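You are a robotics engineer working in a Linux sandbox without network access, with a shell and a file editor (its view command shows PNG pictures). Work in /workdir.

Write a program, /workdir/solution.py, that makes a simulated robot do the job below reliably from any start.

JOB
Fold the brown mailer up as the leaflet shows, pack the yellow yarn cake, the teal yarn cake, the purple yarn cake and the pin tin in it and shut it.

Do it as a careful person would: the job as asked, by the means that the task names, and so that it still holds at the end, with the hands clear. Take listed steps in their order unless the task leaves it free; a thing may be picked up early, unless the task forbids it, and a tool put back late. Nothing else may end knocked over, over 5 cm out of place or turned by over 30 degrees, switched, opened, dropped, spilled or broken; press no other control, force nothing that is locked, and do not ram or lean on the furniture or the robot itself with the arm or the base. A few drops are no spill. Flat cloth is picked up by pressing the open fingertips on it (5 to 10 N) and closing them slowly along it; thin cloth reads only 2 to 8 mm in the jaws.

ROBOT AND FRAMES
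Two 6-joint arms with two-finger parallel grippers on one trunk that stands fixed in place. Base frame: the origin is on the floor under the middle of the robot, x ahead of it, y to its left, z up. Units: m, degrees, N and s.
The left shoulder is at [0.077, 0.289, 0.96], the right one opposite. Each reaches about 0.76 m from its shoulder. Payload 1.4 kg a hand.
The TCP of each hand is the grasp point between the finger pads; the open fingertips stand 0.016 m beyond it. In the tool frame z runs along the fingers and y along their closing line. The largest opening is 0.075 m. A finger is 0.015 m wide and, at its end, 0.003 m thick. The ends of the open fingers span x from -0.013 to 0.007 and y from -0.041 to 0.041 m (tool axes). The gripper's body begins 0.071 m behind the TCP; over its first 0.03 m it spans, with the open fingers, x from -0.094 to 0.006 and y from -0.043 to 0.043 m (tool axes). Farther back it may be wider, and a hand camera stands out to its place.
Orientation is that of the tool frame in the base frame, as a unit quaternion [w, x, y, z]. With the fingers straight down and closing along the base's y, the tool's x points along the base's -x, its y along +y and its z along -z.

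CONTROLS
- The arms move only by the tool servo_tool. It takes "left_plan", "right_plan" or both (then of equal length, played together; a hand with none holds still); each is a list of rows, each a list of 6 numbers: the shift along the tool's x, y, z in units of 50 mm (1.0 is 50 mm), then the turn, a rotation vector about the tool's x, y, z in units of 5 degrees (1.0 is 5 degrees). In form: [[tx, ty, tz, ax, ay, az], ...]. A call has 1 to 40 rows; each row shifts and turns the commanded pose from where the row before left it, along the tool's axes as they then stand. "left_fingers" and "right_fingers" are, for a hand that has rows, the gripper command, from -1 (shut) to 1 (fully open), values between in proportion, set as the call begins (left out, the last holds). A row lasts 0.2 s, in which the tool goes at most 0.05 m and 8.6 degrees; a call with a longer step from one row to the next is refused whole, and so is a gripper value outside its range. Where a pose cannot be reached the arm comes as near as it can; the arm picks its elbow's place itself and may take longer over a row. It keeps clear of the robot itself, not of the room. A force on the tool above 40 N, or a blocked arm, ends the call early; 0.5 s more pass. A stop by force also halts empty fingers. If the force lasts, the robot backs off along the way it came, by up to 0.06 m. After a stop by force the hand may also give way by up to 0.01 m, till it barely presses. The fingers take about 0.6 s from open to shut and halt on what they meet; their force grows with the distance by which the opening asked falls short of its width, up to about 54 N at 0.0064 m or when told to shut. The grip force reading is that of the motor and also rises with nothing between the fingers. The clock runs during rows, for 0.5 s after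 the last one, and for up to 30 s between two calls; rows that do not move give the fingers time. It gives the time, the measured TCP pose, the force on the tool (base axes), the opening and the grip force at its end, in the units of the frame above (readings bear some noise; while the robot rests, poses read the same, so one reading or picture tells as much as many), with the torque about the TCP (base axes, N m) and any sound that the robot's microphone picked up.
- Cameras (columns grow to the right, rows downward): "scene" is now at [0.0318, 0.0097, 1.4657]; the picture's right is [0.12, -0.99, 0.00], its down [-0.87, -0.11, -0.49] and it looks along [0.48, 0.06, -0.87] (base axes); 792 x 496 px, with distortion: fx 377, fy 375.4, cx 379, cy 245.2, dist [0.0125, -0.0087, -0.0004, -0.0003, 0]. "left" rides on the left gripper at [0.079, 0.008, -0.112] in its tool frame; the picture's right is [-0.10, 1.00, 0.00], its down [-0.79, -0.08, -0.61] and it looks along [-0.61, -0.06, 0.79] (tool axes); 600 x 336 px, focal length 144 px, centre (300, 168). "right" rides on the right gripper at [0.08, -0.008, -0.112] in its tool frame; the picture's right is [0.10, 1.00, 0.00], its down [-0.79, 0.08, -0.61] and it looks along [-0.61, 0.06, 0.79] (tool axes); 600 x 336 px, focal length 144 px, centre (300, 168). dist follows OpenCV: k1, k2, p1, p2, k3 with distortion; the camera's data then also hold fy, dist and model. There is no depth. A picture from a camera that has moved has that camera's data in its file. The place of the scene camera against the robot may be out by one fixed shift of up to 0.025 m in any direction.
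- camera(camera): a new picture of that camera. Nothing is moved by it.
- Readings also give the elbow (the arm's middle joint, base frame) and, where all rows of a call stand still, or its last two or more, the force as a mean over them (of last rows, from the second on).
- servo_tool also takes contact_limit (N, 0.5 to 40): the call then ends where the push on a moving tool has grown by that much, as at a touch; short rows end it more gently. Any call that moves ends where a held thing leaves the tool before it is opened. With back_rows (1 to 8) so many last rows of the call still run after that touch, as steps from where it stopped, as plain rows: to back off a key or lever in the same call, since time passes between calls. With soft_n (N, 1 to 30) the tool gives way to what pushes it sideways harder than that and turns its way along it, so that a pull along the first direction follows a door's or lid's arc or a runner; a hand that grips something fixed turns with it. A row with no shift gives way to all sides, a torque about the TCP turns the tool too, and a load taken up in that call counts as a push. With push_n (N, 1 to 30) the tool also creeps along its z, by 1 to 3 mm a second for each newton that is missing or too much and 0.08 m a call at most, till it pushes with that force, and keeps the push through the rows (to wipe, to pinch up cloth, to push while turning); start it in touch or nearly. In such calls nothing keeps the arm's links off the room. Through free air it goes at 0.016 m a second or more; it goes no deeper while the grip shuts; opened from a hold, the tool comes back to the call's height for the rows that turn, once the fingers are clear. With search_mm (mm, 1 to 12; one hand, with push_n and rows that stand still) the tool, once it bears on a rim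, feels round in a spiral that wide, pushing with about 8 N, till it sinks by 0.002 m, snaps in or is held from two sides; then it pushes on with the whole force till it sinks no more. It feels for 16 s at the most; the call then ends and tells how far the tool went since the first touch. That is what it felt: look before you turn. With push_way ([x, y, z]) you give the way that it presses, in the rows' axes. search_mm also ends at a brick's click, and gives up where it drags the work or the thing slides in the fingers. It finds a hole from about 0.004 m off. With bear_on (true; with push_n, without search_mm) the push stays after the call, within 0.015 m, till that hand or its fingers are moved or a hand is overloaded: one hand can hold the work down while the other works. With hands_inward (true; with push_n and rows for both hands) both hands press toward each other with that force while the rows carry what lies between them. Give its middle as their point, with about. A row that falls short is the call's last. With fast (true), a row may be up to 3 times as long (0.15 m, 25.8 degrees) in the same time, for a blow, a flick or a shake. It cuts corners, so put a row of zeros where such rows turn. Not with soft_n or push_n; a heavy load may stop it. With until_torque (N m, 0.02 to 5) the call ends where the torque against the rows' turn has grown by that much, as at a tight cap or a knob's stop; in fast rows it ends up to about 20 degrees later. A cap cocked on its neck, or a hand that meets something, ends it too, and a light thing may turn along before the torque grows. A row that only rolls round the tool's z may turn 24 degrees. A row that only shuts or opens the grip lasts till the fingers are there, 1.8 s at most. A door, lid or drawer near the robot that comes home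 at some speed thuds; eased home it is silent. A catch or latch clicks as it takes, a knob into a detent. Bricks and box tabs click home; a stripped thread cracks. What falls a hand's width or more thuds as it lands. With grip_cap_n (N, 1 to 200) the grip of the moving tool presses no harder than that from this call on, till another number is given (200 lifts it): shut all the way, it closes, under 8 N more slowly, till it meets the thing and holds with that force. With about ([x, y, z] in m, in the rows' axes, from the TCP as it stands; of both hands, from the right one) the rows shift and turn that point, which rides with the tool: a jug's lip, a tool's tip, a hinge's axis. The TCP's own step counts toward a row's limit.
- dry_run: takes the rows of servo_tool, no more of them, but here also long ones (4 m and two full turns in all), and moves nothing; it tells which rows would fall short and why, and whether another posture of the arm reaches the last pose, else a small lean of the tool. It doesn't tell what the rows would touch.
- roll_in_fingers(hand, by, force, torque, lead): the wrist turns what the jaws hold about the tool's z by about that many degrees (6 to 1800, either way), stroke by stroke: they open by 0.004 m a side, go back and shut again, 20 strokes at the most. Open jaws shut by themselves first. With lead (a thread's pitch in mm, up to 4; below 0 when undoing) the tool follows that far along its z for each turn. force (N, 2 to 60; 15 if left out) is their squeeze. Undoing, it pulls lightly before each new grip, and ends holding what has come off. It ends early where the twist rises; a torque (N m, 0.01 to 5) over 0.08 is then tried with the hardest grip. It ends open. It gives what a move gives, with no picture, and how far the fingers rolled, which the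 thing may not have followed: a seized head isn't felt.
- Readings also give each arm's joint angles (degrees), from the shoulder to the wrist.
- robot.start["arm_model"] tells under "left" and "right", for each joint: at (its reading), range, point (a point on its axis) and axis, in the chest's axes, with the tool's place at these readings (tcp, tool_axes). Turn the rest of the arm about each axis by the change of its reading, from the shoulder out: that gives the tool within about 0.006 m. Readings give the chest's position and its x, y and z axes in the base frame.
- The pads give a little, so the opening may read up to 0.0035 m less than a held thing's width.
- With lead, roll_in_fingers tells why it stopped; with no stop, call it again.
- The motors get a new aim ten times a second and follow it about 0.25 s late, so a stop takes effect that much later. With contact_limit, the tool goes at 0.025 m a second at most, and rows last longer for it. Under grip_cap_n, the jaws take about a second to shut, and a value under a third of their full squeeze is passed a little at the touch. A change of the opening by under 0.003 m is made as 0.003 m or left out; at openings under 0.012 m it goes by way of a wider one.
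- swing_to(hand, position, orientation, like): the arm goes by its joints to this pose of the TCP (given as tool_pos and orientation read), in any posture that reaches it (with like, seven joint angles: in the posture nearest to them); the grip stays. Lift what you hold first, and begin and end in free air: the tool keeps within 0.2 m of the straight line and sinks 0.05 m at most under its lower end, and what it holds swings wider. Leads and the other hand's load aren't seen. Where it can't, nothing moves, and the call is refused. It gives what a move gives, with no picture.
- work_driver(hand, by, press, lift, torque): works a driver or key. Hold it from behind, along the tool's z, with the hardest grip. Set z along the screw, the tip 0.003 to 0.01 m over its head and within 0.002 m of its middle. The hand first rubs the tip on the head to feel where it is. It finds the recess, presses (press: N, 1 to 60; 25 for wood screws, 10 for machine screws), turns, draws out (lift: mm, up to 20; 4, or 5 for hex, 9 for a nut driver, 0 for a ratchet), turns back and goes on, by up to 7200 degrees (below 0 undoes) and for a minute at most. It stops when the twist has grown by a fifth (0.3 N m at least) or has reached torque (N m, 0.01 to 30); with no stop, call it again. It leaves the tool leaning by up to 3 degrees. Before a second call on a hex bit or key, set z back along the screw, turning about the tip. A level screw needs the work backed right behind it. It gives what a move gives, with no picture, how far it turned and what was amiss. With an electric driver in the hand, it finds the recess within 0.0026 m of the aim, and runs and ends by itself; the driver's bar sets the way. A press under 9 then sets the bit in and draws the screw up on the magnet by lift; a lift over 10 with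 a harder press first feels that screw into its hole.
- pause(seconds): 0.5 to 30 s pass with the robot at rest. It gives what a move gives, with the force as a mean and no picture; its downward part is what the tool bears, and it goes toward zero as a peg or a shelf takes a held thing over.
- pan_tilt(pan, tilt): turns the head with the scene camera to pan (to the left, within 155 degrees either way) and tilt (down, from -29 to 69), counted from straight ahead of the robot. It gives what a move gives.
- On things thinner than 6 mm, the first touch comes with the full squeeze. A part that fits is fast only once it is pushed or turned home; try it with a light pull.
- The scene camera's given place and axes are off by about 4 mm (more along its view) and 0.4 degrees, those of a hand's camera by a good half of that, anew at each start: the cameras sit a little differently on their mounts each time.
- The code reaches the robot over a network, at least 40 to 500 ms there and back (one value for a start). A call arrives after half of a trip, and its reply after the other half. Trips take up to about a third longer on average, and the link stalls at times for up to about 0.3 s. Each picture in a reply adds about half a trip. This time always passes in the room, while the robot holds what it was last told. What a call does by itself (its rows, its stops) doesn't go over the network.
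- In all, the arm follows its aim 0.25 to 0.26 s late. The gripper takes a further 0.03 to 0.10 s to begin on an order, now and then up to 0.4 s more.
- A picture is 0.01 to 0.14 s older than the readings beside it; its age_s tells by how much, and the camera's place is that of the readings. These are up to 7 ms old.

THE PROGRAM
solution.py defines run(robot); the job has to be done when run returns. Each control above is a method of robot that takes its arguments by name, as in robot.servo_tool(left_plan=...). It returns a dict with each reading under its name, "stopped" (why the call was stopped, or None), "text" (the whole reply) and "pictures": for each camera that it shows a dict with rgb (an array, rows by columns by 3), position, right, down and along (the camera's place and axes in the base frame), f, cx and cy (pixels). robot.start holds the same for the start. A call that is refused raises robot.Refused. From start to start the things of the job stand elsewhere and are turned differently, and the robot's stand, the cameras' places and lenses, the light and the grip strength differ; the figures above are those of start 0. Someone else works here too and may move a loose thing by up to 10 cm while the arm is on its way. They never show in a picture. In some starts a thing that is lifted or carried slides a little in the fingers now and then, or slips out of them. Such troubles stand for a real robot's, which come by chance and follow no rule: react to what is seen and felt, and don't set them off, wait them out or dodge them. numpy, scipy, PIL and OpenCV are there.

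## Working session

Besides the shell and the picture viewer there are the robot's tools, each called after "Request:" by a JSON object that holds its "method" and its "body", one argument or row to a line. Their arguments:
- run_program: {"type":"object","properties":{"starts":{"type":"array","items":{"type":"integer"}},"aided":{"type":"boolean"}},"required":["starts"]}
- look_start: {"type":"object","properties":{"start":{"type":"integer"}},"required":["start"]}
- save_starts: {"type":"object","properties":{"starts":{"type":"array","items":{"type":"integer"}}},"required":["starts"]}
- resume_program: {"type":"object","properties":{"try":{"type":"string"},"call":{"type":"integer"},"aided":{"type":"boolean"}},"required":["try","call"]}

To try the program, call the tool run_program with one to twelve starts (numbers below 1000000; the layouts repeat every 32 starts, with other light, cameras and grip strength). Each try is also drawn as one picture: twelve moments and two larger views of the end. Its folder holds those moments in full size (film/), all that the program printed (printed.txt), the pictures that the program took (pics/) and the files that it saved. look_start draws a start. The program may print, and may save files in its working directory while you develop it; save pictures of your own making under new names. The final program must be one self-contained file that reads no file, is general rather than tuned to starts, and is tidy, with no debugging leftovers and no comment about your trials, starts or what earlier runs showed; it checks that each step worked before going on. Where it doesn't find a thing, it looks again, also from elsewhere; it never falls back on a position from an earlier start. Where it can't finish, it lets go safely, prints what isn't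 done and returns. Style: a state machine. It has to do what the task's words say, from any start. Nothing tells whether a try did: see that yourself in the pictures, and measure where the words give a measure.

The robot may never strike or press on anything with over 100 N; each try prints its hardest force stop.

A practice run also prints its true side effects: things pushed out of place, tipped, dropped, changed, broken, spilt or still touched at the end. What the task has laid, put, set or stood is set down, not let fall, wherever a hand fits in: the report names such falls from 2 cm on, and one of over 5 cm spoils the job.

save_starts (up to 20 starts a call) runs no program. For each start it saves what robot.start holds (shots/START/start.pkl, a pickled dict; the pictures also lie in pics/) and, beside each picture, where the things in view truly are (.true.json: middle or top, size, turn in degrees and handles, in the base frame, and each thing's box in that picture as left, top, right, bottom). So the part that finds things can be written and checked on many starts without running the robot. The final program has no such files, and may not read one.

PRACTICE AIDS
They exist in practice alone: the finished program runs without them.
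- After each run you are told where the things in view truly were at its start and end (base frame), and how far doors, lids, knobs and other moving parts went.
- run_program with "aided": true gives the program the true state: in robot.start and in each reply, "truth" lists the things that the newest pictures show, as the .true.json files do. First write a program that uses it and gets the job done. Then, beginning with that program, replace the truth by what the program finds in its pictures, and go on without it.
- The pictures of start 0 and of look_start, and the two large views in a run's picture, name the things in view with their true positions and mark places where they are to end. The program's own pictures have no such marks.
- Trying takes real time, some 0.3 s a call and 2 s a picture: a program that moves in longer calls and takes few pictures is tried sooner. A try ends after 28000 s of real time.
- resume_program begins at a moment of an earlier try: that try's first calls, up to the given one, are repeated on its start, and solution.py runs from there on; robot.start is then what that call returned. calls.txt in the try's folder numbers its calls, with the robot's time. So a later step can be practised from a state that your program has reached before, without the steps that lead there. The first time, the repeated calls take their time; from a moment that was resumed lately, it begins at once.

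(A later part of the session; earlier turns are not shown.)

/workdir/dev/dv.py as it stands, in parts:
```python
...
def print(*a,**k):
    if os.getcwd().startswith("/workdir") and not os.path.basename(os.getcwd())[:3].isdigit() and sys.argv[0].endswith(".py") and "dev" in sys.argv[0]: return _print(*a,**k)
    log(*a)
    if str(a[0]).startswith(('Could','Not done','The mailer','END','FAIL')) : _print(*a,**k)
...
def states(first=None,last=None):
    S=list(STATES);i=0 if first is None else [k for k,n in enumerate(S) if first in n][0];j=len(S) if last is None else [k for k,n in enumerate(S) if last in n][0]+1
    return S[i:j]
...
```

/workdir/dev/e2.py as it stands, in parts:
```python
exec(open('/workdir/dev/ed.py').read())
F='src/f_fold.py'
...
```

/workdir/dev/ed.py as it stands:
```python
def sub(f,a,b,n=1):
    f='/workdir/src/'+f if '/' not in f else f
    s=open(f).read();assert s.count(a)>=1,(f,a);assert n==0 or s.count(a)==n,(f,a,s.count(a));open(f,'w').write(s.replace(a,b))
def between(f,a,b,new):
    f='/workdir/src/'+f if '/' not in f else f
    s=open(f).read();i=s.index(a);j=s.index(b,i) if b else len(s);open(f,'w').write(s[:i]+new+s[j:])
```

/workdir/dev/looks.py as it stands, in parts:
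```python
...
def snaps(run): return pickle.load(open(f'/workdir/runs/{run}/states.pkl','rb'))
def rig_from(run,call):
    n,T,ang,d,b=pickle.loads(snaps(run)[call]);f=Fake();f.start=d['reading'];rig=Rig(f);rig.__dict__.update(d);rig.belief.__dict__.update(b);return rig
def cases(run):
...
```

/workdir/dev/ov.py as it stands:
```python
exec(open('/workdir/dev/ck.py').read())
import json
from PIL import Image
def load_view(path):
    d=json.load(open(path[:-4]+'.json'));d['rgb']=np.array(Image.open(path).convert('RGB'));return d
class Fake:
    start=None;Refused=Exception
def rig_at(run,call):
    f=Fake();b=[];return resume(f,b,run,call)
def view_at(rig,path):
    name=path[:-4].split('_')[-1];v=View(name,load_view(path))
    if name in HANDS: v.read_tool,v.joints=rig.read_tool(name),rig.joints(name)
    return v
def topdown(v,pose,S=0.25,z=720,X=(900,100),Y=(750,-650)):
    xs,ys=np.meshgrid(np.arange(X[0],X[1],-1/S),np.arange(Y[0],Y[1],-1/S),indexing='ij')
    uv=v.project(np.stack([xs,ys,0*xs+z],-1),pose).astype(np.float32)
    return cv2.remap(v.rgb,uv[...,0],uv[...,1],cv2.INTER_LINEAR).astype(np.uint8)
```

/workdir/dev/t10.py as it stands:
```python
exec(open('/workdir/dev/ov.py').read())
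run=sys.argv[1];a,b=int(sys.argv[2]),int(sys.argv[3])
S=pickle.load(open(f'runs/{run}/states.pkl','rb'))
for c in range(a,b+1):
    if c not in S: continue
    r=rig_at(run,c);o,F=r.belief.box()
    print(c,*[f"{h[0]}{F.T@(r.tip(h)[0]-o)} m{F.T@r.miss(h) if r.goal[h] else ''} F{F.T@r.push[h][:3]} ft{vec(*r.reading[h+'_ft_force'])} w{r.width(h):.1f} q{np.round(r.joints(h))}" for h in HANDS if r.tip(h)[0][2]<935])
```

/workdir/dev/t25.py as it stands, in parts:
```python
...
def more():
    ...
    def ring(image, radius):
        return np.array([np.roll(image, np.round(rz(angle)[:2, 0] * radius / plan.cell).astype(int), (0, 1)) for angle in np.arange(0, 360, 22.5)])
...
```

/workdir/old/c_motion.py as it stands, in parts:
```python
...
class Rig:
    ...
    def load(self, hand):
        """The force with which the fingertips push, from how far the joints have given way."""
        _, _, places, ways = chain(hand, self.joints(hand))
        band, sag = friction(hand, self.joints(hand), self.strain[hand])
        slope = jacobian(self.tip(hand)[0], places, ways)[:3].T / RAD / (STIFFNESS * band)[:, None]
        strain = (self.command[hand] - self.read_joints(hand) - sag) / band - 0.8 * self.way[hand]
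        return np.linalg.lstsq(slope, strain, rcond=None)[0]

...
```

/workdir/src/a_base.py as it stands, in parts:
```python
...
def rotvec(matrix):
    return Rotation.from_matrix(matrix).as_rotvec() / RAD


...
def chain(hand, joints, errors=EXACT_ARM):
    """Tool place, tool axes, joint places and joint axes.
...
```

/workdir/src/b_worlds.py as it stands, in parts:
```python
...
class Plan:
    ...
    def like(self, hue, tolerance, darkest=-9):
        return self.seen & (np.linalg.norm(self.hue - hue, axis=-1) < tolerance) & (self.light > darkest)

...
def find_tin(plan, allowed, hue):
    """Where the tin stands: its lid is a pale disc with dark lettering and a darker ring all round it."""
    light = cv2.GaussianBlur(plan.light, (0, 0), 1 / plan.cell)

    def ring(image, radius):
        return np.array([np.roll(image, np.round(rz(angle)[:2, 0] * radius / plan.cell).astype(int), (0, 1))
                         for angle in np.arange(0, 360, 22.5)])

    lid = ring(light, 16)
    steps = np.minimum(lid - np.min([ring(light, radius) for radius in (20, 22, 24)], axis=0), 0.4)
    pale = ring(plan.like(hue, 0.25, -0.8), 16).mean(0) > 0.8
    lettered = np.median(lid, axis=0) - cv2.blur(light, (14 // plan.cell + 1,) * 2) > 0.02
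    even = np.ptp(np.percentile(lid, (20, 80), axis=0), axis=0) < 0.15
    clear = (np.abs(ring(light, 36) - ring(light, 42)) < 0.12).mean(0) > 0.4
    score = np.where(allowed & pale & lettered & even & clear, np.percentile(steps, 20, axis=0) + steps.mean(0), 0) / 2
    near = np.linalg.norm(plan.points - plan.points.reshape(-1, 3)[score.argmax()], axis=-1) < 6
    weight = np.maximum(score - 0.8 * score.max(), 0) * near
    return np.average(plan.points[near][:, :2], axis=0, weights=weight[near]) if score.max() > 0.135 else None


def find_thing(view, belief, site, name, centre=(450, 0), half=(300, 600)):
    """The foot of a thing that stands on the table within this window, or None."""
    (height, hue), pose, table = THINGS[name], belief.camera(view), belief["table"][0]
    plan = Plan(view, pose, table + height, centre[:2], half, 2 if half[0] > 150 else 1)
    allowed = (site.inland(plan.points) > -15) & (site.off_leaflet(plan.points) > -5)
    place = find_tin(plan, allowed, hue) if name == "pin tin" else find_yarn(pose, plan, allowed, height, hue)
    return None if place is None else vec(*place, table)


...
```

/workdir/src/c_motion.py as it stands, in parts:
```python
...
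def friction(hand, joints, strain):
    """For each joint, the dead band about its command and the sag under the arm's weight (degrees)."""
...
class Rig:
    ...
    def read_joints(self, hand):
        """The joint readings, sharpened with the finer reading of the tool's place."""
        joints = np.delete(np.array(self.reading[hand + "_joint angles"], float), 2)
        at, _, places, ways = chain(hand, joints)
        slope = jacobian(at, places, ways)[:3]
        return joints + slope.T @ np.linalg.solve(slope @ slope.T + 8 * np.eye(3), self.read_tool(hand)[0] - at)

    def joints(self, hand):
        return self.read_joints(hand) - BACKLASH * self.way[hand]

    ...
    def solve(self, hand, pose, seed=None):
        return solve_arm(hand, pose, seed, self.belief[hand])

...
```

```bash
cd /workdir; cat > dev/t26.py <<'E'
import pickle,numpy as np,cv2
from PIL import Image
C=pickle.load(open('dev/cands.pkl','rb'))
by={}
for c in C: by.setdefault(c[0],[]).append(c)
def old(c):
    f=c[3];return c[2] if f['pale']>.8 and f['letter']>.02 and f['even']<.15 and f['clear']>.4 else 0
tr=[];fa=[]
for p,cs in by.items():
    lim=32 if 'shots' in p else 12
    t=[c for c in cs if c[1]<lim]
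    if t: tr.append(max(t,key=lambda c:c[2]))
    fa+=[c for c in cs if c[1]>lim+25]
print(len(tr),len(fa))
K=['pale','letter','even','clear','light','rough','rad','mins','around']
def q(S):
    print('  sc',np.percentile([c[2] for c in S],(1,5,25,50,75,95,99)).round(2))
    for k in K: print('  ',k,np.percentile([c[3][k] for c in S],(1,5,25,50,75,95,99)).round(2))
q([c for c in tr if c[2]>.135]);F=[c for c in fa if c[2]>.135];print(len(F));q(F)
print('old missed',sum(old(c)<.135 for c in tr),'false',sum(old(c)>.135 for c in fa))
def mont(S,f):
    T=[cv2.resize(c[5],None,fx=1.5,fy=1.5) for c in S if c[5] is not None];T+=[T[0]*0]*(-len(T)%24)
    return np.vstack([np.hstack(T[i:i+24]) for i in range(0,len(T),24)])
if __name__=='__main__':
    A=sorted([c for c in tr if old(c)<.135],key=lambda c:-c[2])[:72]
    B=sorted([c for c in fa if c[3]['pale']>.8 and c[3]['letter']>.02 and c[3]['clear']>.4],key=lambda c:-c[2])[:96]
    print([round(float(c[2]),2) for c in A[::6]],[round(float(c[2]),2) for c in B[::6]])
    a=mont(A,0);Image.fromarray(np.vstack([a,a[:10]*0,mont(B,0)])).save('dev/m.png')
E
python3 dev/t26.py
```

```text
254 19596
  sc [0.15 0.16 0.22 0.27 0.33 0.39 0.4 ]
   pale [0.83 1.   1.   1.   1.   1.   1.  ]
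   letter [-0.02  0.02  0.09  0.13  0.15  0.18  0.22]
   even [0.02 0.02 0.03 0.05 0.09 0.29 0.49]
   clear [0.64 0.69 0.81 0.88 1.   1.   1.  ]
   light [-0.38 -0.22 -0.07 -0.01  0.06  0.15  0.23]
   rough [0.01 0.01 0.02 0.02 0.04 0.07 0.12]
   rad [0.01 0.01 0.02 0.03 0.04 0.09 0.12]
   mins [0.01 0.07 0.13 0.18 0.26 0.36 0.4 ]
   around [0.52 0.88 1.   1.   1.   1.   1.  ]
804
  sc [0.14 0.14 0.14 0.15 0.17 0.24 0.29]
   pale [0.62 0.62 0.88 1.   1.   1.   1.  ]
   letter [-0.55 -0.34 -0.11 -0.06 -0.02  0.07  0.21]
   even [0.04 0.07 0.15 0.28 0.5  1.07 1.45]
   clear [0.44 0.56 0.69 0.81 0.88 0.94 1.  ]
   light [-0.76 -0.6  -0.29 -0.06  0.07  0.23  0.39]
   rough [0.01 0.02 0.05 0.07 0.11 0.22 0.34]
   rad [0.01 0.01 0.03 0.04 0.07 0.14 0.26]
   mins [-0.07 -0.03 -0.    0.01  0.03  0.06  0.1 ]
   around [0.19 0.31 0.5  0.62 0.75 1.   1.  ]
old missed 52 false 17
[0.4, 0.38, 0.27, 0.23, 0.18, 0.14, 0.11, 0.09, 0.08] [0.19, 0.17, 0.16, 0.16, 0.15, 0.15, 0.14, 0.14, 0.14, 0.14, 0.13, 0.13, 0.13, 0.13, 0.13, 0.13]
```

View /workdir/dev/m.png

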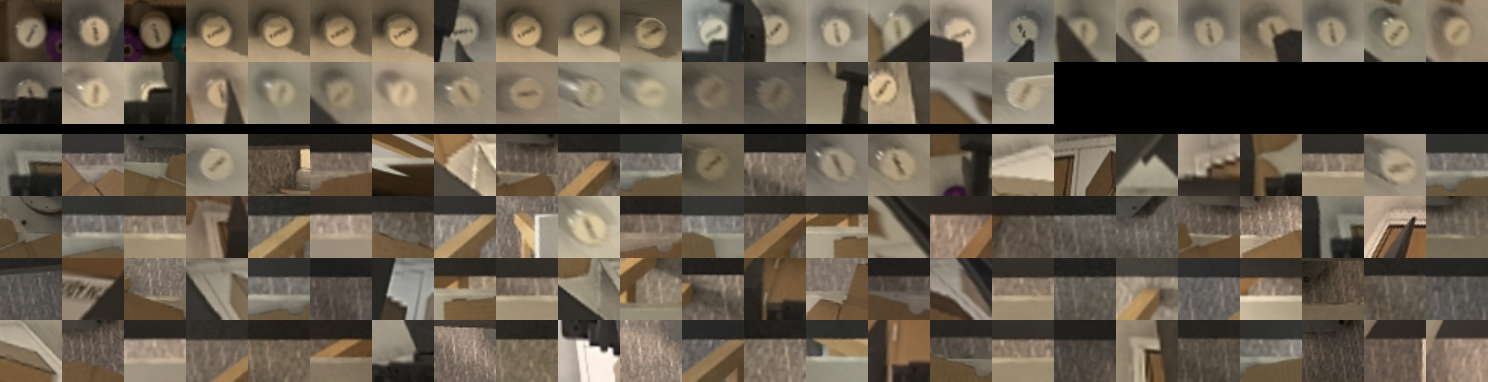

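```bash
cd /workdir; cat > dev/t27.py <<'E'
exec(open('dev/t26.py').read().split("if __name__")[0].replace('print(','(').replace('q([c','([c').replace(';q(F)',''))
fa=[c for c in fa if c[1]>110 or 'shots' not in c[0] or 'scene' in c[0]]
tr=[c for c in tr if c[2]>.1]
def X(c):
    f=c[3];return [c[2],f['mins'],np.clip(f['letter'],-.1,.12),min(f['even'],.2),f['around'],f['pale'],f['clear'],1]
A=np.array([X(c) for c in tr]);B=np.array([X(c) for c in fa])
from scipy.optimize import minimize
for cols in ([0,1,2,3,4,5,6,7],[0,1,2,3,4,7],[0,1,2,3,7],[1,2,3,4,7],[0,1,2,4,7]):
    a,b=A[:,cols],B[:,cols]
    f=lambda w:np.logaddexp(0,-a@w).sum()*3+np.logaddexp(0,b@w).sum()+1e-3*(w[:-1]**2).sum()
    w=minimize(f,np.zeros(len(cols))).x
    print(cols,w.round(1),'miss',(a@w<0).sum(),'false',(b@w>0).sum(),np.sort(a@w)[:12].round(1),np.sort(b@w)[::-1][:8].round(1))
def sc(c):
    f=c[3];return c[2]+f['mins']+np.clip(f['letter'],-.1,.12)-min(f['even'],.2)/2+0.3*(f['around']-1)
a=np.array([sc(c) for c in tr]);b=np.array([sc(c) for c in fa])
print(np.sort(a)[:25].round(2),np.sort(b)[::-1][:15].round(2))
x=mont([tr[i] for i in np.argsort(a)[:24]],0);Image.fromarray(np.vstack([x,x[:10]*0,mont([fa[i] for i in np.argsort(-b)[:48]],0)])).save('dev/m.png')
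E
python3 dev/t27.py
```

```text
[0, 1, 2, 3, 4, 5, 6, 7] [ 40.6  38.3  23.5  -9.3   7.5  -4.9   9.  -19. ] miss 11 false 5 [-10.5 -10.2  -8.5  -7.2  -5.9  -3.4  -2.6  -1.1  -0.8  -0.6  -0.3   0.2] [ 3.4  1.4  1.4  0.4  0.1 -0.2 -0.2 -0.2]
[0, 1, 2, 3, 4, 7] [ 37.4  39.8  27.8 -10.2   6.8 -14.9] miss 13 false 5 [-11.  -10.8  -8.   -7.6  -6.5  -3.7  -2.7  -2.1  -1.5  -1.1  -0.4  -0.3] [ 3.3  1.6  0.2  0.1  0.  -0.1 -0.1 -0.1]
[0, 1, 2, 3, 7] [ 30.7  48.4  31.1 -14.3  -8. ] miss 17 false 11 [-10.6 -10.2  -9.9  -9.3  -6.   -2.6  -2.4  -1.5  -1.2  -1.   -0.8  -0.8] [5.5 4.2 2.8 1.7 1.7 1.5 1.  0.7]
[1, 2, 3, 4, 7] [69.1 27.9 -7.3  4.2 -9.3] miss 16 false 4 [-10.7 -10.5 -10.4  -8.9  -8.8  -4.8  -3.   -2.8  -1.9  -1.7  -1.6  -1.5] [ 3.1  1.   1.   0.7 -0.  -0.3 -0.5 -0.6]
[0, 1, 2, 4, 7] [ 36.2  41.8  27.2   7.8 -17.1] miss 14 false 10 [-10.5 -10.4  -7.3  -6.9  -6.2  -4.9  -2.6  -2.6  -1.8  -1.3  -1.   -0.9] [3.8 1.6 0.5 0.5 0.4 0.4 0.1 0.1]
[-0.18 -0.17 -0.07 -0.05 -0.03  0.07  0.09  0.14  0.14  0.17  0.18  0.18
  0.19  0.2   0.22  0.22  0.23  0.23  0.23  0.23  0.24  0.25  0.26  0.26
  0.26] [0.18 0.18 0.17 0.17 0.17 0.17 0.17 0.16 0.16 0.16 0.16 0.16 0.16 0.16
 0.16]
```

View /workdir/dev/m.png

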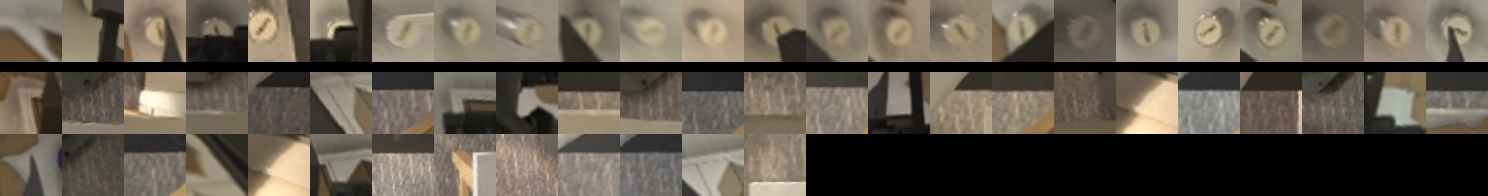

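```bash
cd /workdir; cp src/b_worlds.py old/b_worlds_0300.py; python3 - <<'E'
exec(open('/workdir/dev/ed.py').read())
s=open('src/b_worlds.py').read()
a=s.index("    pale = ring(plan.like(hue, 0.25, -0.8), 16)");b=s.index("def find_thing")
s=s[:a]+'''    ringed = np.percentile(steps, 7, axis=0) + (np.percentile(steps, 20, axis=0) + steps.mean(0)) / 2
    lettered = np.clip(np.median(lid, axis=0) - cv2.blur(light, (14 // plan.cell + 1,) * 2), -0.1, 0.12)
    uneven = np.minimum(np.ptp(np.percentile(lid, (20, 80), axis=0), axis=0), 0.2) / 2
    crowded = 0.3 * ring(~plan.like((0, 0), 0.25, -1.2), 32).mean(0)
    pale = ring(plan.like(hue, 0.25, -0.8), 16).mean(0) > 0.8
    score = np.where(allowed & pale, ringed + lettered - uneven - crowded, 0)
    near = np.linalg.norm(plan.points - plan.points.reshape(-1, 3)[score.argmax()], axis=-1) < 6
    weight = np.maximum(score - 0.8 * score.max(), 0) * near
    return np.average(plan.points[near][:, :2], axis=0, weights=weight[near]) if score.max() > 0.19 else None


'''+s[b:]
open('src/b_worlds.py','w').write(s)
E
cat > dev/t28.py <<'E'
exec(open('/workdir/dev/t25.py').read().split("def feats")[0])
E=[]
for p,v,b,s,true in itertools.chain(cases(),(c for c in more() if 'runs' in c[0])):
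    f=find_thing(v,b,s,'pin tin',true,(130,130));e=None if f is None else f[:2]-true
    if e is None or np.linalg.norm(e)>4.5: print(p,e)
    if e is not None: E.append(np.linalg.norm(e))
print(len(E),np.percentile(E,(50,90,99)))
E
time python3 dev/t28.py
```

```text
runs/092_start12/pics/523_scene.png [-6.7 -2.3]
runs/092_start12/pics/473_scene.png [  6.8 -10.4]
runs/092_start12/pics/342_scene.png None
runs/092_start12/pics/126_scene.png [-8.4 -1.8]
runs/094_start12/pics/323_scene.png [-0.9 -4.5]
runs/095_start12/pics/550_scene.png [ 10.4 -22.4]
runs/096_start12/pics/541_scene.png [-5.1 -1. ]
runs/103_start65/pics/368_scene.png [-9.   6.6]
runs/103_start66/pics/193_scene.png [12.5 -2.8]
runs/103_start70/pics/449_scene.png [4.9 0.1]
runs/103_start70/pics/367_scene.png [ 6.7 -1.3]
runs/103_start70/pics/280_scene.png [ 5.3 -9.1]
runs/103_start70/pics/099_scene.png [ 0.7 -7.6]
runs/105_start65/pics/150_scene.png [-5.6 -1.7]
runs/106_start65/pics/201_scene.png [ 9.8 -1.9]
runs/108_start65/pics/203_scene.png [ 0.7 -7.7]
runs/111_start100/pics/045_left.png [ 12.  -17.6]
runs/111_start100/pics/056_left.png [ 12.1 -17.8]
runs/111_start100/pics/065_left.png [ 11.8 -17.2]
runs/111_start100/pics/075_left.png [ 11.2 -17.1]
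runs/144_start215/pics/055_right.png [-1.9 -4.4]
80 [ 2.5 10.5 22.2]
real	0m26.725s
user	0m24.849s
sys	0m0.986s
```

```bash
cd /workdir; python3 dev/t10.py 144_start217 47 56; sed -n 45,62p runs/144_start217/calls.txt | cut -c1-160; sed -n 1,177p src/a_base.py | grep -n -i -A22 "def solve_arm"
```

```text
47
48 r[-40.3 230.9  81.2] m[-1.7  0.2  0.5] F[0. 0. 0.] ft[-0.5 -0.7  2.1] w70.3 q[ -4. -11. 154.  38.  65. -96.]
49 r[-40.3 230.9  81.2] m[-1.7  0.2  0.5] F[0. 0. 0.] ft[-0.5 -0.7  2.1] w70.3 q[ -4. -11. 154.  38.  65. -96.]
   ![0] None ["right hand out of reach, approached as far as the arm can: row 4 (row 4: the arm would meet the robot's body; short by 0.004 m and 0.0 degrees)"]
50 r[-39.8 231.9  54.9] m[ -1.6  -0.6 -43.2] F[0. 0. 0.] ft[ 0.3 -0.7  2. ] w70.3 q[ -4.  -4. 157.  29.  65. -96.]
   ![0] None ["right hand out of reach, approached as far as the arm can: row 1 (row 1: the arm would meet the robot's body; short by 0.041 m and 1.0 degrees)"]
52 r[-41.  230.2  55. ] m[ -0.5   1.  -43.2] F[0. 0. 0.] ft[-0.2 -0.1  1.2] w70.3 q[ -4.  -4. 157.  28.  65. -96.]
   ![0] None ["right hand out of reach, approached as far as the arm can: row 1 (row 1: the arm would meet the robot's body; short by 0.024 m and 0.0 degrees)"]
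53 r[-40.9 230.4  54.9] m[ -0.5   0.8 -43.2] F[0. 0. 0.] ft[-0.2 -0.2  1.8] w51.2 q[ -4.  -4. 157.  28.  65. -96.]
   ![0] stopped in row 3 (right hand): the force on the tool passed its limit at 78 N (the readings are from after the stop); the commanded pose is now the measured one ['stopped in row 3 (right hand): the force on the tool passed its limit at 78 N (the readings are from after the stop); the commanded pose is now the measured one']
54 r[-33.  236.8  31.3] m[0. 0. 0.] F[0. 0. 0.] ft[-0.9 -0.8  5. ] w38.9 q[ -4.   3. 159.  21.  65. -95.]
55 r[-42.9 229.7  53.5] m[ 1.5  1.5 -1.7] F[0. 0. 0.] ft[-0.8  1.4 -2.8] w39.3 q[ -4.  -4. 157.  27.  65. -97.]
   ![0] stopped in row 9 (right hand): the force on the tool passed its limit at 44 N (the readings are from after the stop); the commanded pose is now the measured one ['stopped in row 9 (right hand): the force on the tool passed its limit at 44 N (the readings are from after the stop); the commanded pose is now the measured one']
56 r[-43.1 223.2  29.5] m[0. 0. 0.] F[ 0.   0.  -0.8] ft[-1.5 -0.4  5.7] w39.9 q[ -5.   4. 159.  17.  63. -97.]
45 76.7 s servo_tool
46 79.2 s servo_tool
47 79.3 s camera
48 84.5 s servo_tool
49 84.6 s camera
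50 86.2 s servo_tool
51 87.1 s servo_tool
52 87.9 s servo_tool
53 89.4 s servo_tool
54 90.8 s servo_tool
55 92.3 s servo_tool
56 95.3 s servo_tool
57 96.8 s servo_tool
58 99.2 s servo_tool
59 100.7 s servo_tool
60 103.3 s servo_tool
61 104.8 s servo_tool
62 107.3 s servo_tool
104:def solve_arm(hand, pose, seed=None, errors=EXACT_ARM):
105-    """Joint angles for a pose of the fingertips, and by how much they miss it (the place counts most)."""
106-    place, axes = pose
107-    if seed is None:
108-        bearing = np.arctan2(SIDE[hand] * place[1] - 300, place[0] - 60) / RAD
109-        seed = vec(-bearing, 45, 90, 45, 90, 0)
110-    joints, weight = seed.copy(), vec(1, 1, 1, 0.7, 0.7, 0.7)
111-    for _ in range(40):
112-        at, frame, places, ways = chain(hand, joints, errors)
113-        at = at + frame @ TIP
114-        miss = np.r_[place - at, rotvec(axes @ frame.T)] * weight
115-        slope = jacobian(at, places, ways) * weight[:, None]
116-        pull = slope.T @ miss
117-        slope[:, ((joints <= JOINT_LOW) & (pull < 0)) | ((joints >= JOINT_HIGH) & (pull > 0))] = 0
118-        step = np.linalg.solve(slope.T @ slope + (0.002 + 0.02 * np.linalg.norm(miss)) * np.eye(6), slope.T @ miss)
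119-        if np.abs(step).max() < 0.003:
120-            break
121-        joints = np.clip(joints + step * min(1, 12 / np.abs(step).max()), JOINT_LOW, JOINT_HIGH)
122-    return joints, np.linalg.norm(miss)
123-
124-
125-# ---------------------------------------------------------------- the mailer
126-
```

```bash
cd /workdir; grep -l dry_run dev/*.py old/*.py 2>/dev/null | head; grep -rh "dry_run" runs/*/calls.txt | wc -l; grep -l "dry_run" runs/*/calls.txt; python3 - <<'E'
import pickle
d=pickle.load(open('/workdir/dev/body.pkl','rb'));print(type(d),len(d));print(d[:3] if isinstance(d,list) else list(d.items())[:3])
E
sed -n 55,103p src/a_base.py
```

```text
900
runs/035_start12/calls.txt
<class 'list'> 900
[(array([ 281.66423593, -135.96496008,  751.74139794]), (41.2513705721947, 12.879177160494223, 78.15707010315748), array([ 58.68700094,  19.71692824, 159.77013253, -30.92616704,
       118.21406687, -27.56198317]), 'every row is in reach'), (array([284.75688245,  39.77875401, 722.19100746]), (48.88711559034733, 12.595720355069048, 45.259355395895426), array([ 72.09476254,  42.2621577 , 122.88961708, -15.33375498,
       130.47789738,  15.47952295]), "right hand would fall short: row 1 (row 1: the arm would meet the robot's body; short by 0.159 m and 22.0 degrees; no clear posture reaches the last pose from here; it does with the tool turned by [6.0, 10.0, 10.0] degrees about the base axes)"), (array([ 273.86577956, -184.6265086 ,  784.05956549]), (66.15917139172505, -2.986373276113575, 80.00388007402165), array([ 72.82432679,  34.38719323, 166.11629554, -49.52015922,
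       152.46970233, -25.01712399]), "right hand would fall short: row 1 (row 1: the arm would meet the robot's body; short by 0.142 m and 54.0 degrees; no clear posture reaches the last pose from here; it does with the tool turned by [-6.0, 24.0, -17.0] degrees about the base axes)")]

def wrap(angle):
    return (angle + 180) % 360 - 180


def blend(a, b, share):
    """The pose that lies this share of the way from pose a to pose b."""
    return a[0] + (b[0] - a[0]) * share, a[1] @ turn(rotvec(a[1].T @ b[1]) * share)


# ---------------------------------------------------------------- arm kinematics

JOINT_POINTS = vec((60, 300, 960), (80, 300, 960), (80, 300, 1224), (325, 300, 1284),
                   (399, 300, 1323.5), (434.3, 300, 1284), (565.3, 300, 1240))
JOINT_ZERO = vec(0, 0, 90, 0, 90, 0)
JOINT_LOW = vec(-145, -85, 30, -84, 8, -114)
JOINT_HIGH = vec(170, 115, 172, 84, 172, 114)
JOINT_AXES = {s: vec((0, 0, -s), (0, 1, 0), (0, 1, 0), (0, 1, 0), (0, 0, s), (-s, 0, 0)) for s in (1, -1)}
LINK_WAYS = np.array([unit(JOINT_POINTS[j + 1] - JOINT_POINTS[j]) for j in (1, 2, 3)])
EXACT_ARM = np.zeros(15)
TIP = vec(0, 0, 16)  # the end of the shut fingers in the tool frame


def chain(hand, joints, errors=EXACT_ARM):
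    """Tool place, tool axes, joint places and joint axes.

    errors holds the joints' offsets (6), the mount's shift and turn (6) and the links' stretch (3).
    """
    points = JOINT_POINTS.copy()
    points[2:5] += np.cumsum(LINK_WAYS * errors[12:15, None], axis=0)
    points[5:] += points[4] - JOINT_POINTS[4]
    points[:, 1] *= SIDE[hand]
    axes = JOINT_AXES[SIDE[hand]]
    angles = joints + errors[:6] - JOINT_ZERO
    frame = turn(errors[9:12])
    shift = points[0] - frame @ points[0] + errors[6:9]
    places, ways = np.empty((6, 3)), np.empty((6, 3))
    for j in range(6):
        places[j], ways[j] = frame @ points[j] + shift, frame @ axes[j]
        frame = frame @ turn(axes[j] * angles[j])
        shift = places[j] - frame @ points[j]
    return frame @ points[6] + shift, frame @ vec((0, 0, 1), (0, 1, 0), (-1, 0, 0)), places, ways


def jacobian(point, places, ways):
    """Shift (mm) and turn (degrees) of a point on the tool for a degree of each joint."""
    return np.vstack([np.cross(ways, point - places).T * RAD, ways.T])
```

```bash
cd /workdir; cat > dev/t29.py <<'E'
exec(open('/workdir/dev/dv.py').read())
D=pickle.load(open('/workdir/dev/body.pkl','rb'))
def dist(P,B=TRUNK):
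    d=P[...,::2]-B;return np.linalg.norm(np.maximum(d,0),axis=-1)+np.minimum(d.max(-1),0)
rows=[]
for p,par,q,t in D:
    at,R,pl,_=chain('right',q);hull=at+R@TIP+HULL@R.T
    rows.append((*dist(pl[3:]),dist((pl[2]+pl[3]*3)/4),(hull[:,::2]-TRUNK).max(1).min()-20,q[2],'body' in t,'every' in t))
A=np.array(rows,float);ok=A[:,7]>0;bad=A[:,6]>0
print(ok.sum(),bad.sum())
for j,n in enumerate(('j3','j4','j5','fore','hull')): print(n,'ok min',np.sort(A[ok,j])[:8])
lim=[np.sort(A[ok,j])[1] for j in range(5)]
un=bad&np.all(A[:,:5]>lim,axis=1);print(un.sum());print(A[un][:12])
for q in ([-4,-4,157,28,65,-96],[-4,3,159,21,65,-95],[-4,-11,154,38,65,-96]):
    at,R,pl,_=chain('right',vec(*q));hull=at+R@TIP+HULL@R.T
    print(pl[3:],dist(pl[3:]),(hull[:,::2]-TRUNK).max(1).min()-20,hull[(hull[:,::2]-TRUNK).max(1).argmin()],R)
E
python3 dev/t29.py
```

```text
713 187
j3 ok min [40.1 40.8 41.9 42.8 48.8 48.9 53.3 55.2]
j4 ok min [42.2 52.2 56.2 57.6 61.1 63.2 63.8 64.6]
j5 ok min [36.8 44.7 51.4 53.6 55.  55.6 56.6 56.7]
fore ok min [70.1 70.9 71.6 77.1 80.1 84.3 87.7 90.3]
hull ok min [-46.2 -41.1 -36.2 -35.4 -34.  -33.4 -30.8 -30.4]
53
[[145.5 158.7 119.9 176.2 -24.7 151.8   1.    0. ]
 [ 85.7  61.8  52.5 138.1 -35.1 126.9   1.    0. ]
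 [ 54.4 117.1 110.4  95.8 -37.1 153.2   1.    0. ]
 [178.7 146.2 129.5 192.1 -26.2  90.9   1.    0. ]
 [ 85.7  90.8  83.1 136.5 -24.2 133.2   1.    0. ]
 [107.6 143.1 121.2 153.3 -28.5 160.1   1.    0. ]
 [ 76.1 141.3 118.9 122.3 -41.1 160.2   1.    0. ]
 [104.4  85.1  72.6 148.7 -36.9 141.3   1.    0. ]
 [ 46.6  79.9  79.8 104.5  -9.4 149.4   1.    0. ]
 [151.1 118.8 103.1 181.8 -33.1 120.6   1.    0. ]
 [126.6 141.9 114.7 166.3 -18.1 134.7   1.    0. ]
 [ 95.4 118.4 103.4 147.9 -35.6 152.5   1.    0. ]]
[[ 225.9 -311.6 1032.3]
 [ 264.  -314.3  957.6]
 [ 225.1 -296.6  926.3]] [168.  133.8  84. ] 2.4323770469814576 [ 177.4 -220.3  877.3] [[ 0.  -1.   0. ]
 [-0.9 -0.   0.4]
 [-0.4 -0.  -0.9]]
[[ 226.2 -311.6 1009.2]
 [ 261.7 -314.1  933.2]
 [ 221.7 -296.4  903.3]] [147.5 119.2  70.7] -1.7508221401351705 [ 173.2 -219.2  856.5] [[ 0.  -1.  -0. ]
 [-0.9 -0.   0.4]
 [-0.4  0.  -0.9]]
[[ 224.6 -311.5 1059.6]
 [ 262.7 -314.2  984.9]
 [ 223.8 -296.5  953.6]] [192.6 150.4 100.7] 4.044986681110686 [ 179.  -328.7  898.2] [[ 0.  -1.   0. ]
 [-0.9 -0.   0.4]
 [-0.4 -0.  -0.9]]
```

```bash
cd /workdir; grep -h "out of reach" runs/1[1-4]*/log.txt | sed 's/.*\(right\|left\) hand out/\1/' | cut -c1-200 | sort | uniq -c | sort -rn | head -30; for s in 203 206; do python3 dev/t10.py 144_start$s 0 0 >/dev/null 2>&1; grep -n -B3 -A3 "blocked" runs/144_start$s/log.txt | cut -c1-170 | head -24; done
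```

```text
      2 right of reach, approached as far as the arm can: row 1 (row 1: the arm would meet the robot's body; short by 0.017 m and 7.0 degrees)"]
      2 right of reach, approached as far as the arm can: row 1 (row 1: the arm would meet the robot's body; short by 0.014 m and 7.0 degrees)"]
      2 right of reach, approached as far as the arm can: row 1 (row 1: the arm would meet the robot's body; short by 0.006 m and 5.0 degrees)"]
      1 right of reach, approached as far as the arm can: row 5 (row 5: the arm would meet the robot's body; short by 0.006 m and 3.0 degrees)"]
      1 right of reach, approached as far as the arm can: row 5 (row 5: the arm would meet the robot's body; short by 0.003 m and 1.0 degrees)"]
      1 right of reach, approached as far as the arm can: row 4 (row 4: the arm would meet the robot's body; short by 0.004 m and 2.0 degrees)"]
      1 right of reach, approached as far as the arm can: row 4 (row 4: the arm would meet the robot's body; short by 0.004 m and 0.0 degrees)"]
      1 right of reach, approached as far as the arm can: row 3 (row 3: the arm would meet the robot's body; short by 0.022 m and 5.0 degrees)"]
      1 right of reach, approached as far as the arm can: row 2 (row 2: the arm would meet the robot's body; short by 0.007 m and 1.0 degrees)"]
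      1 right of reach, approached as far as the arm can: row 17 (row 17: the arm would meet the robot's body; short by 0.004 m and 1.0 degrees)"]
      1 right of reach, approached as far as the arm can: row 1 (row 1: the arm would meet the robot's body; short by 0.041 m and 1.0 degrees)"]
      1 right of reach, approached as far as the arm can: row 1 (row 1: the arm would meet the robot's body; short by 0.034 m and 7.0 degrees)"]
      1 right of reach, approached as far as the arm can: row 1 (row 1: the arm would meet the robot's body; short by 0.025 m and 7.0 degrees)"]
      1 right of reach, approached as far as the arm can: row 1 (row 1: the arm would meet the robot's body; short by 0.024 m and 0.0 degrees)"]
      1 right of reach, approached as far as the arm can: row 1 (row 1: the arm would meet the robot's body; short by 0.022 m and 7.0 degrees)"]
      1 right of reach, approached as far as the arm can: row 1 (row 1: the arm would meet the robot's body; short by 0.021 m and 1.0 degrees)"]
      1 right of reach, approached as far as the arm can: row 1 (row 1: the arm would meet the robot's body; short by 0.02 m and 6.0 degrees)"]
      1 right of reach, approached as far as the arm can: row 1 (row 1: the arm would meet the robot's body; short by 0.019 m and 7.0 degrees)"]
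      1 right of reach, approached as far as the arm can: row 1 (row 1: the arm would meet the robot's body; short by 0.015 m and 7.0 degrees)"]
      1 right of reach, approached as far as the arm can: row 1 (row 1: the arm would meet the robot's body; short by 0.015 m and 6.0 degrees)", 'heard: click, click']
      1 right of reach, approached as far as the arm can: row 1 (row 1: the arm would meet the robot's body; short by 0.014 m and 6.0 degrees)"]
      1 right of reach, approached as far as the arm can: row 1 (row 1: the arm would meet the robot's body; short by 0.014 m and 4.0 degrees)"]
      1 right of reach, approached as far as the arm can: row 1 (row 1: the arm would meet the robot's body; short by 0.012 m and 7.0 degrees)"]
      1 right of reach, approached as far as the arm can: row 1 (row 1: the arm would meet the robot's body; short by 0.01 m and 7.0 degrees)"]
      1 right of reach, approached as far as the arm can: row 1 (row 1: the arm would meet the robot's body; short by 0.009 m and 6.0 degrees)"]
18-  [112] box[378. -27.  -2.] e[-9.7  2.1  0.6]
19-  [113] box[378. -27.  -2.] e[-9.6  2.2  0.6]
20-[114] t209 >> lift the lid's edge
21:   ![121] stopped in row 6 (right hand): the arm was blocked (hand on something outside); the commanded pose is now the measured one ['stopped in row 6 (right hand): t
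22:Could not lift the lid's edge: stopped in row 6 (right hand): the arm was blocked (hand on something outside); the commanded pose is now the measured one
23-  [127] box[378. -27.  -2.] e[-9.9  2.2  0.6]
24-[127] t234 >> lift the lid's edge
25:   ![134] stopped in row 7 (right hand): the arm was blocked (hand on something outside); the commanded pose is now the measured one ['stopped in row 7 (right hand): t
26:Could not lift the lid's edge: stopped in row 7 (right hand): the arm was blocked (hand on something outside); the commanded pose is now the measured one
27-  [140] box[377. -27.  -2.] e[-9.2  2.4  0.6]
28-[140] t258 >> lift the lid's edge
29-   pry 43.4:8 43.4:8 42.2:1
16-  [104] box[401. -22.  -1.] e[-11.6   2.5   0.3]
17-  [105] box[401. -22.  -1.] e[-11.5   2.5   0.3]
18-[106] t208 >> lift the lid's edge
19:   ![113] stopped in row 7 (right hand): the arm was blocked (hand on something outside); the commanded pose is now the measured one ['stopped in row 7 (right hand): t
20:Could not lift the lid's edge: stopped in row 7 (right hand): the arm was blocked (hand on something outside); the commanded pose is now the measured one
21-  [119] box[401. -22.  -1.] e[-11.5   2.5   0.3]
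22-[119] t235 >> lift the lid's edge
23-   pry 43.0:8 42.8:7 41.6:0
```

```bash
cd /workdir; cat dev/t21.py; for a in "144_start203 119 122" "144_start203 132 135" "144_start203 145 150" "144_start206 111 114" "144_start206 124 128"; do echo $a; python3 dev/t21.py $a | cut -c1-220; done; grep -n "lid's edge" -A1 runs/144_start21[19]/log.txt
```

```text
exec(open('/workdir/dev/looks.py').read())
np.set_printoptions(precision=2)
run=sys.argv[1]
for c in range(int(sys.argv[2]),int(sys.argv[3])):
    if c not in snaps(run): continue
    r=rig_from(run,c);h='right';q=r.read_joints(h);p,R=r.tip(h);_,_,pl,w=chain(h,q);J=jacobian(p,pl,w)
    tau=(r.command[h]-q)*STIFFNESS;F=np.linalg.solve(J.T/RAD,tau) if 0 else np.linalg.solve(J.T,tau*RAD)
    print(c,q,'lag',r.command[h]-q,'strain',r.strain[h],'way',r.way[h],'F',F[:3],'ft',vec(*r.reading[h+'_ft_force']))
144_start203 119 122
119 [ 19.39  48.47  97.46  -2.32 100.2   19.6 ] lag [-0.47 -2.19 -0.78 -1.32  0.63 -0.75] strain [0. 0. 0. 0. 0. 0.] way [-0.76 -1.   -1.   -1.    1.   -0.83] F [-2.28 -2.47  7.31] ft [-0.7 -0.1 -2.5]
120 [ 19.4   49.78  98.02  -3.58 100.    19.6 ] lag [-0.3   1.23  0.99 -0.88 -0.74 -0.92] strain [0. 0. 0. 0. 0. 0.] way [-0.73  1.    1.   -1.   -0.66 -0.99] F [-3.   -2.75 -4.84] ft [-1.2  1.4  3.1]
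121 [19.72 49.79 98.03 -3.58 99.9  19.  ] lag [0. 0. 0. 0. 0. 0.] strain [ 0.72  4.78  2.7   7.89 -2.06 -0.27] way [ 1.    1.    1.    1.   -1.   -0.87] F [-0.  0. -0.] ft [-1.7  0.4  4. ]
144_start203 132 135
132 [ 19.39  48.28  98.5   -2.2  100.    19.6 ] lag [-0.6  -2.1  -0.4   0.89  0.18 -0.39] strain [0. 0. 0. 0. 0. 0.] way [-1.   -1.   -0.18  1.    0.23 -0.44] F [-3.59 -3.28  8.05] ft [ 0.7  0.7 -3.2]
133 [19.37 49.72 97.91 -3.59 99.81 19.6 ] lag [-0.41  1.22 -0.95 -0.92 -0.55 -0.81] strain [0. 0. 0. 0. 0. 0.] way [-0.99  1.   -1.   -1.   -0.68 -0.9 ] F [11.69  2.45 -5.  ] ft [-3.2 -0.7  1.2]
134 [19.73 49.79 97.99 -3.61 99.69 18.9 ] lag [0. 0. 0. 0. 0. 0.] strain [ 0.72  4.78  2.7   7.9  -2.07 -0.27] way [ 1.    1.    1.    1.   -1.   -0.87] F [-0.  0. -0.] ft [-1.8 -0.6  4.1]
144_start203 145 150
145 [19.75 48.36 98.38 -2.21 99.89 19.4 ] lag [ 0.44 -2.02 -0.95  0.77 -0.18 -0.75] strain [0. 0. 0. 0. 0. 0.] way [ 1.   -1.   -0.58  1.   -0.15 -1.  ] F [-0.28  1.22  7.74] ft [ 0.3 -0.8 -2.7]
146 [19.78 49.51 98.38 -3.61 99.8  19.4 ] lag [ 0.44  1.41 -0.89 -0.93 -0.43 -0.27] strain [0. 0. 0. 0. 0. 0.] way [ 1.    1.   -0.57 -1.   -0.57 -0.51] F [10.9   5.28 -5.71] ft [-5.4 -2.5  3.3]
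147 [19.9  49.69 98.59 -3.   99.6  19.  ] lag [ 1.14  5.29  2.9   9.12 -2.88 -0.48] strain [ 0.72  4.78  2.7   7.9  -2.07 -0.27] way [ 1.    1.    1.    1.   -1.   -0.88] F [  0.45   3.48 -15.24] ft [ 1.7 -2.5 12.8]
148 [19.94 49.67 98.6  -2.99 99.52 18.99] lag [ 1.1   5.31  2.89  9.11 -2.8  -0.47] strain [ 0.72  4.78  2.7   7.9  -2.07 -0.27] way [ 1.    1.    1.    1.   -1.   -0.87] F [  0.61   3.42 -15.3 ] ft [ 1.8 -3.1 12.9]
149 [ 20.66  49.98  97.46  -1.42 101.61  18.5 ] lag [ 1.1   5.26  1.72  8.96 -0.55 -1.12] strain [ 0.71  4.79  2.72  7.95 -1.73 -0.72] way [ 1.  1. -1.  1.  1. -1.] F [  9.13   7.27 -15.16] ft [-1.7 -3.1 13.6]
144_start206 111 114
111 [20.51 50.21 94.48 -3.91 99.69 16.2 ] lag [ 0.46 -2.16  1.06  0.7   0.36  0.7 ] strain [0. 0. 0. 0. 0. 0.] way [ 1.   -1.    1.    0.78  0.34  1.  ] F [-16.68  -4.59   7.81] ft [ 4.7  1.3 -2. ]
112 [20.59 51.65 93.55 -5.52 99.8  16.2 ] lag [ 0.38  1.19 -0.93 -0.65 -0.19  0.47] strain [0. 0. 0. 0. 0. 0.] way [ 1.    1.   -1.   -1.   -0.01  0.7 ] F [11.06  5.57 -4.57] ft [-4.  -1.5  1.1]
113 [20.58 51.67 93.57 -5.51 99.6  16.  ] lag [0. 0. 0. 0. 0. 0.] strain [ 0.68  4.53  2.61  7.92 -2.36  0.13] way [ 1.    1.    0.91  0.48 -1.    0.98] F [-0.  0. -0.] ft [-2.2 -0.7  4.5]
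144_start206 124 128
124 [20.59 50.32 94.49 -3.91 99.6  16.  ] lag [ 0.1  -0.53  0.79  0.63  0.21  0.89] strain [0. 0. 0. 0. 0. 0.] way [ 0.47 -0.14  1.    0.87  0.23  1.  ] F [-8.11 -2.45  2.11] ft [ 3.3  1.1 -1. ]
125 [20.32 51.38 93.86 -5.26 99.7  16.3 ] lag [-0.16  1.45 -1.24 -0.91  0.17  0.61] strain [0. 0. 0. 0. 0. 0.] way [-0.29  1.   -1.   -1.    0.29  1.  ] F [14.82  5.35 -5.62] ft [-4.4 -2.2  2.1]
126 [20.8  51.97 93.79 -4.9  99.1  16.3 ] lag [ 0.94  4.72  3.24  8.58 -2.95  0.64] strain [ 0.68  4.53  2.61  7.92 -2.36  0.13] way [ 1.    1.    0.91  0.48 -1.    0.86] F [ -4.32   1.06 -12.82] ft [ 1.8 -2.3 11.1]
127 [20.74 51.96 93.81 -4.69 99.39 16.4 ] lag [ 1.    4.72  3.22  8.37 -3.24  0.54] strain [ 0.68  4.53  2.61  7.92 -2.36  0.13] way [ 1.    1.    0.91  0.48 -1.    0.86] F [ -4.34   1.13 -12.93] ft [ 1.  -2.9 12.6]
runs/144_start211/log.txt:28:[141] t318 >> lift the lid's edge
runs/144_start211/log.txt-29-   pry 42.8:7 42.8:7 41.9:2
--
runs/144_start219/log.txt:22:[120] t255 >> lift the lid's edge
runs/144_start219/log.txt-23-   pry 42.5:7 42.5:7 41.5:2
```

```bash
cd /workdir; cat dev/looks.py | head -30; cat > dev/t30.py <<'E'
exec(open('/workdir/dev/looks.py').read())
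np.set_printoptions(precision=1)
out=[]
for d in sorted(glob.glob('runs/1[2-4]*/states.pkl')):
    run=d.split('/')[1];S=snaps(run);L=open(f'runs/{run}/log.txt').read() if os.path.exists(f'runs/{run}/log.txt') else ''
    blocked={int(x) for x in re.findall(r'!\[(\d+)\] stopped[^\n]*blocked',L)}
    prev=None
    for c in sorted(S):
        r=rig_from(run,c)
        for h in HANDS:
            if c in blocked and prev is not None and r.push[h].any():
                q=prev.joints(h);strain=r.strain[h];band,sag=friction(h,q,strain)
                cmd=prev.solve(h,r.goal[h],q)[0]+(BACKLASH+band)*r.way[h]+sag+strain
            else: cmd=r.command[h]
            a=chain(h,cmd);b=chain(h,r.read_joints(h));lag=np.linalg.norm(a[0]-b[0]);ang=np.linalg.norm(rotvec(a[1].T@b[1]))
            if prev is not None and (lag>55 or c in blocked and r.push[h].any()):
                pa=chain(h,prev.command[h]);pb=chain(h,prev.read_joints(h))
                out.append((c in blocked,run,c,h,round(lag),round(ang,1),round(np.linalg.norm(pa[0]-pb[0])),round(np.linalg.norm(pa[0]-a[0])),round(np.linalg.norm(pb[0]-b[0]),1),vec(*r.reading[h+'_ft_force'])))
        prev=r
for o in out:
    if o[0]: print(o)
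ok=[o for o in out if not o[0]]
print(len(ok));print(*sorted(ok,key=lambda o:-o[4])[:6],sep='\n');print();print(*sorted(ok,key=lambda o:-o[5])[:4],sep='\n');print()
print(*sorted([o for o in ok if o[8]<3],key=lambda o:-o[7])[:14],sep='\n')
E
python3 dev/t30.py 2>&1 | sed 's/np.float64//g'
```

```text
exec(open('/workdir/dev/ov.py').read())
import re,functools
@functools.lru_cache(2)
def snaps(run): return pickle.load(open(f'/workdir/runs/{run}/states.pkl','rb'))
def rig_from(run,call):
    n,T,ang,d,b=pickle.loads(snaps(run)[call]);f=Fake();f.start=d['reading'];rig=Rig(f);rig.__dict__.update(d);rig.belief.__dict__.update(b);return rig
def cases(run):
    L=open(f'runs/{run}/log.txt').read().split('\n');S=snaps(run)
    cams=[int(l.split()[0]) for l in open(f'runs/{run}/calls.txt') if l.split()[-1]=='camera']
    pics=sorted([p for p in glob.glob(f'runs/{run}/pics/*.png') if not os.path.basename(p).startswith('000')],key=lambda p:int(os.path.basename(p).split('_')[0]))
    if len(cams)!=len(pics): print(run,'mismatch',len(cams),len(pics));return []
    pic=dict(zip(cams,pics));st='';on=False;E=[];first=False
    for l in L:
        if '>>' in l: st=l.split('>> ')[1];on=on or not ('find' in st or 'gauge' in st);first=True
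        m=re.match(r'\s+\[(\d+)\] box\[(.*?)\] e\[(.*?)\]',l)
        if not(m and on): continue
        n=int(m[1])
        if n-1 not in S or n not in pic or n not in S: continue
        r=rig_from(run,n-1);held=[h for h in HANDS if r.push[h].any()];g=({},);sp=10
        h='left' if 'left' in st else 'right'
        if held:
            sp=2
            if 'ears' in st or 'raise the' in st: g=({'front':87},)
            elif 'roll the right' in st: g=({'back':78,'left back ear':90},)
        elif first:
            first=False
            if "lid's edge" in st: g=({'right wing':15},);sp=2.5
            elif 'front edge' in st: g=[{'front':a} for a in (25,0)]
            elif 'edge' in st: g=({h+' inner':19},);sp=2.5
            elif 'back wall' in st: g=[{'back':a} for a in (75,50,25,0)]
(True, '134_start137', 170, 'right', 110, (17.6), 9, 110, (2.1), array([-1.5, -0.3,  3.1]))
(True, '144_start203', 121, 'right', 112, (18.7), 16, 98, (2.7), array([-1.7,  0.4,  4. ]))
(True, '144_start203', 134, 'right', 112, (18.7), 7, 116, (3.3), array([-1.8, -0.6,  4.1]))
(True, '144_start206', 113, 'right', 110, (17.4), 8, 110, (0.6), array([-2.2, -0.7,  4.5]))
1363
(False, '132_start149', 146, 'left', 107, (16.4), 20, 95, (6.3), array([ 3.1,  1. , 14. ]))
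(False, '131_start149', 149, 'left', 106, (16.5), 15, 102, (7.2), array([ 1.8,  2. , 14.4]))
(False, '131_start149', 150, 'left', 106, (16.4), 106, 0, (1.4), array([-1.4,  5.9, 16.9]))
(False, '132_start149', 147, 'left', 106, (16.4), 107, 0, (0.5), array([ 2.4,  2.4, 14.8]))
(False, '144_start203', 147, 'right', 106, (17.8), 9, 111, (6.1), array([ 1.7, -2.5, 12.8]))
(False, '144_start203', 148, 'right', 106, (17.7), 106, 0, (0.6), array([ 1.8, -3.1, 12.9]))

(False, '139_start149', 422, 'right', 98, (28.9), 96, 4, (1.6), array([-1. , -6. , 18.1]))
(False, '139_start149', 423, 'right', 98, (28.9), 98, 0, (0.0), array([-1. , -6. , 18.1]))
(False, '139_start149', 424, 'right', 98, (28.9), 98, 0, (0.0), array([-1. , -6. , 18.1]))
(False, '137_start149', 419, 'right', 94, (28.3), 94, 4, (2.2), array([ 0.6, -2.1, 12.9]))

(False, '144_start203', 653, 'right', 62, (12.5), 11, 75, (2.6), array([ 2. , -1.6,  7.9]))
(False, '144_start203', 404, 'right', 60, (12.0), 9, 70, (2.5), array([ 1.9, -0.9,  9.1]))
(False, '134_start137', 683, 'right', 57, (11.3), 4, 63, (2.3), array([-0.7,  0.9,  7.2]))
(False, '144_start211', 615, 'right', 55, (11.2), 5, 63, (2.9), array([-2. ,  2.2,  9.8]))
(False, '122_start132', 657, 'right', 58, (11.4), 5, 62, (2.9), array([-0.2,  0.6,  8.7]))
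(False, '129_start149', 170, 'left', 64, (10.8), 11, 61, (2.9), array([ 0.5,  3.8, 18.7]))
(False, '122_start132', 578, 'left', 56, (9.2), 6, 53, (2.8), array([ 3. , -1.8, 11.5]))
(False, '144_start211', 649, 'right', 57, (11.2), 11, 48, (2.2), array([0.3, 0.9, 9.4]))
(False, '143_start149', 501, 'left', 70, (19.2), 33, 38, (1.6), array([-1. ,  3.9, 15.1]))
(False, '126_start149', 187, 'right', 63, (10.0), 94, 34, (2.5), array([ 0.3, -0.2,  8.4]))
(False, '122_start149', 169, 'right', 67, (10.8), 96, 32, (2.7), array([ 1.2, -0.3,  8.5]))
(False, '125_start149', 126, 'right', 67, (10.7), 97, 32, (2.8), array([2.4, 0.2, 8.8]))
(False, '126_start149', 139, 'right', 67, (10.5), 93, 31, (2.4), array([-4.6, -0.2, 11.8]))
(False, '121_start111', 122, 'right', 73, (11.3), 99, 30, (2.3), array([-0.9,  0.5, 11.4]))
```

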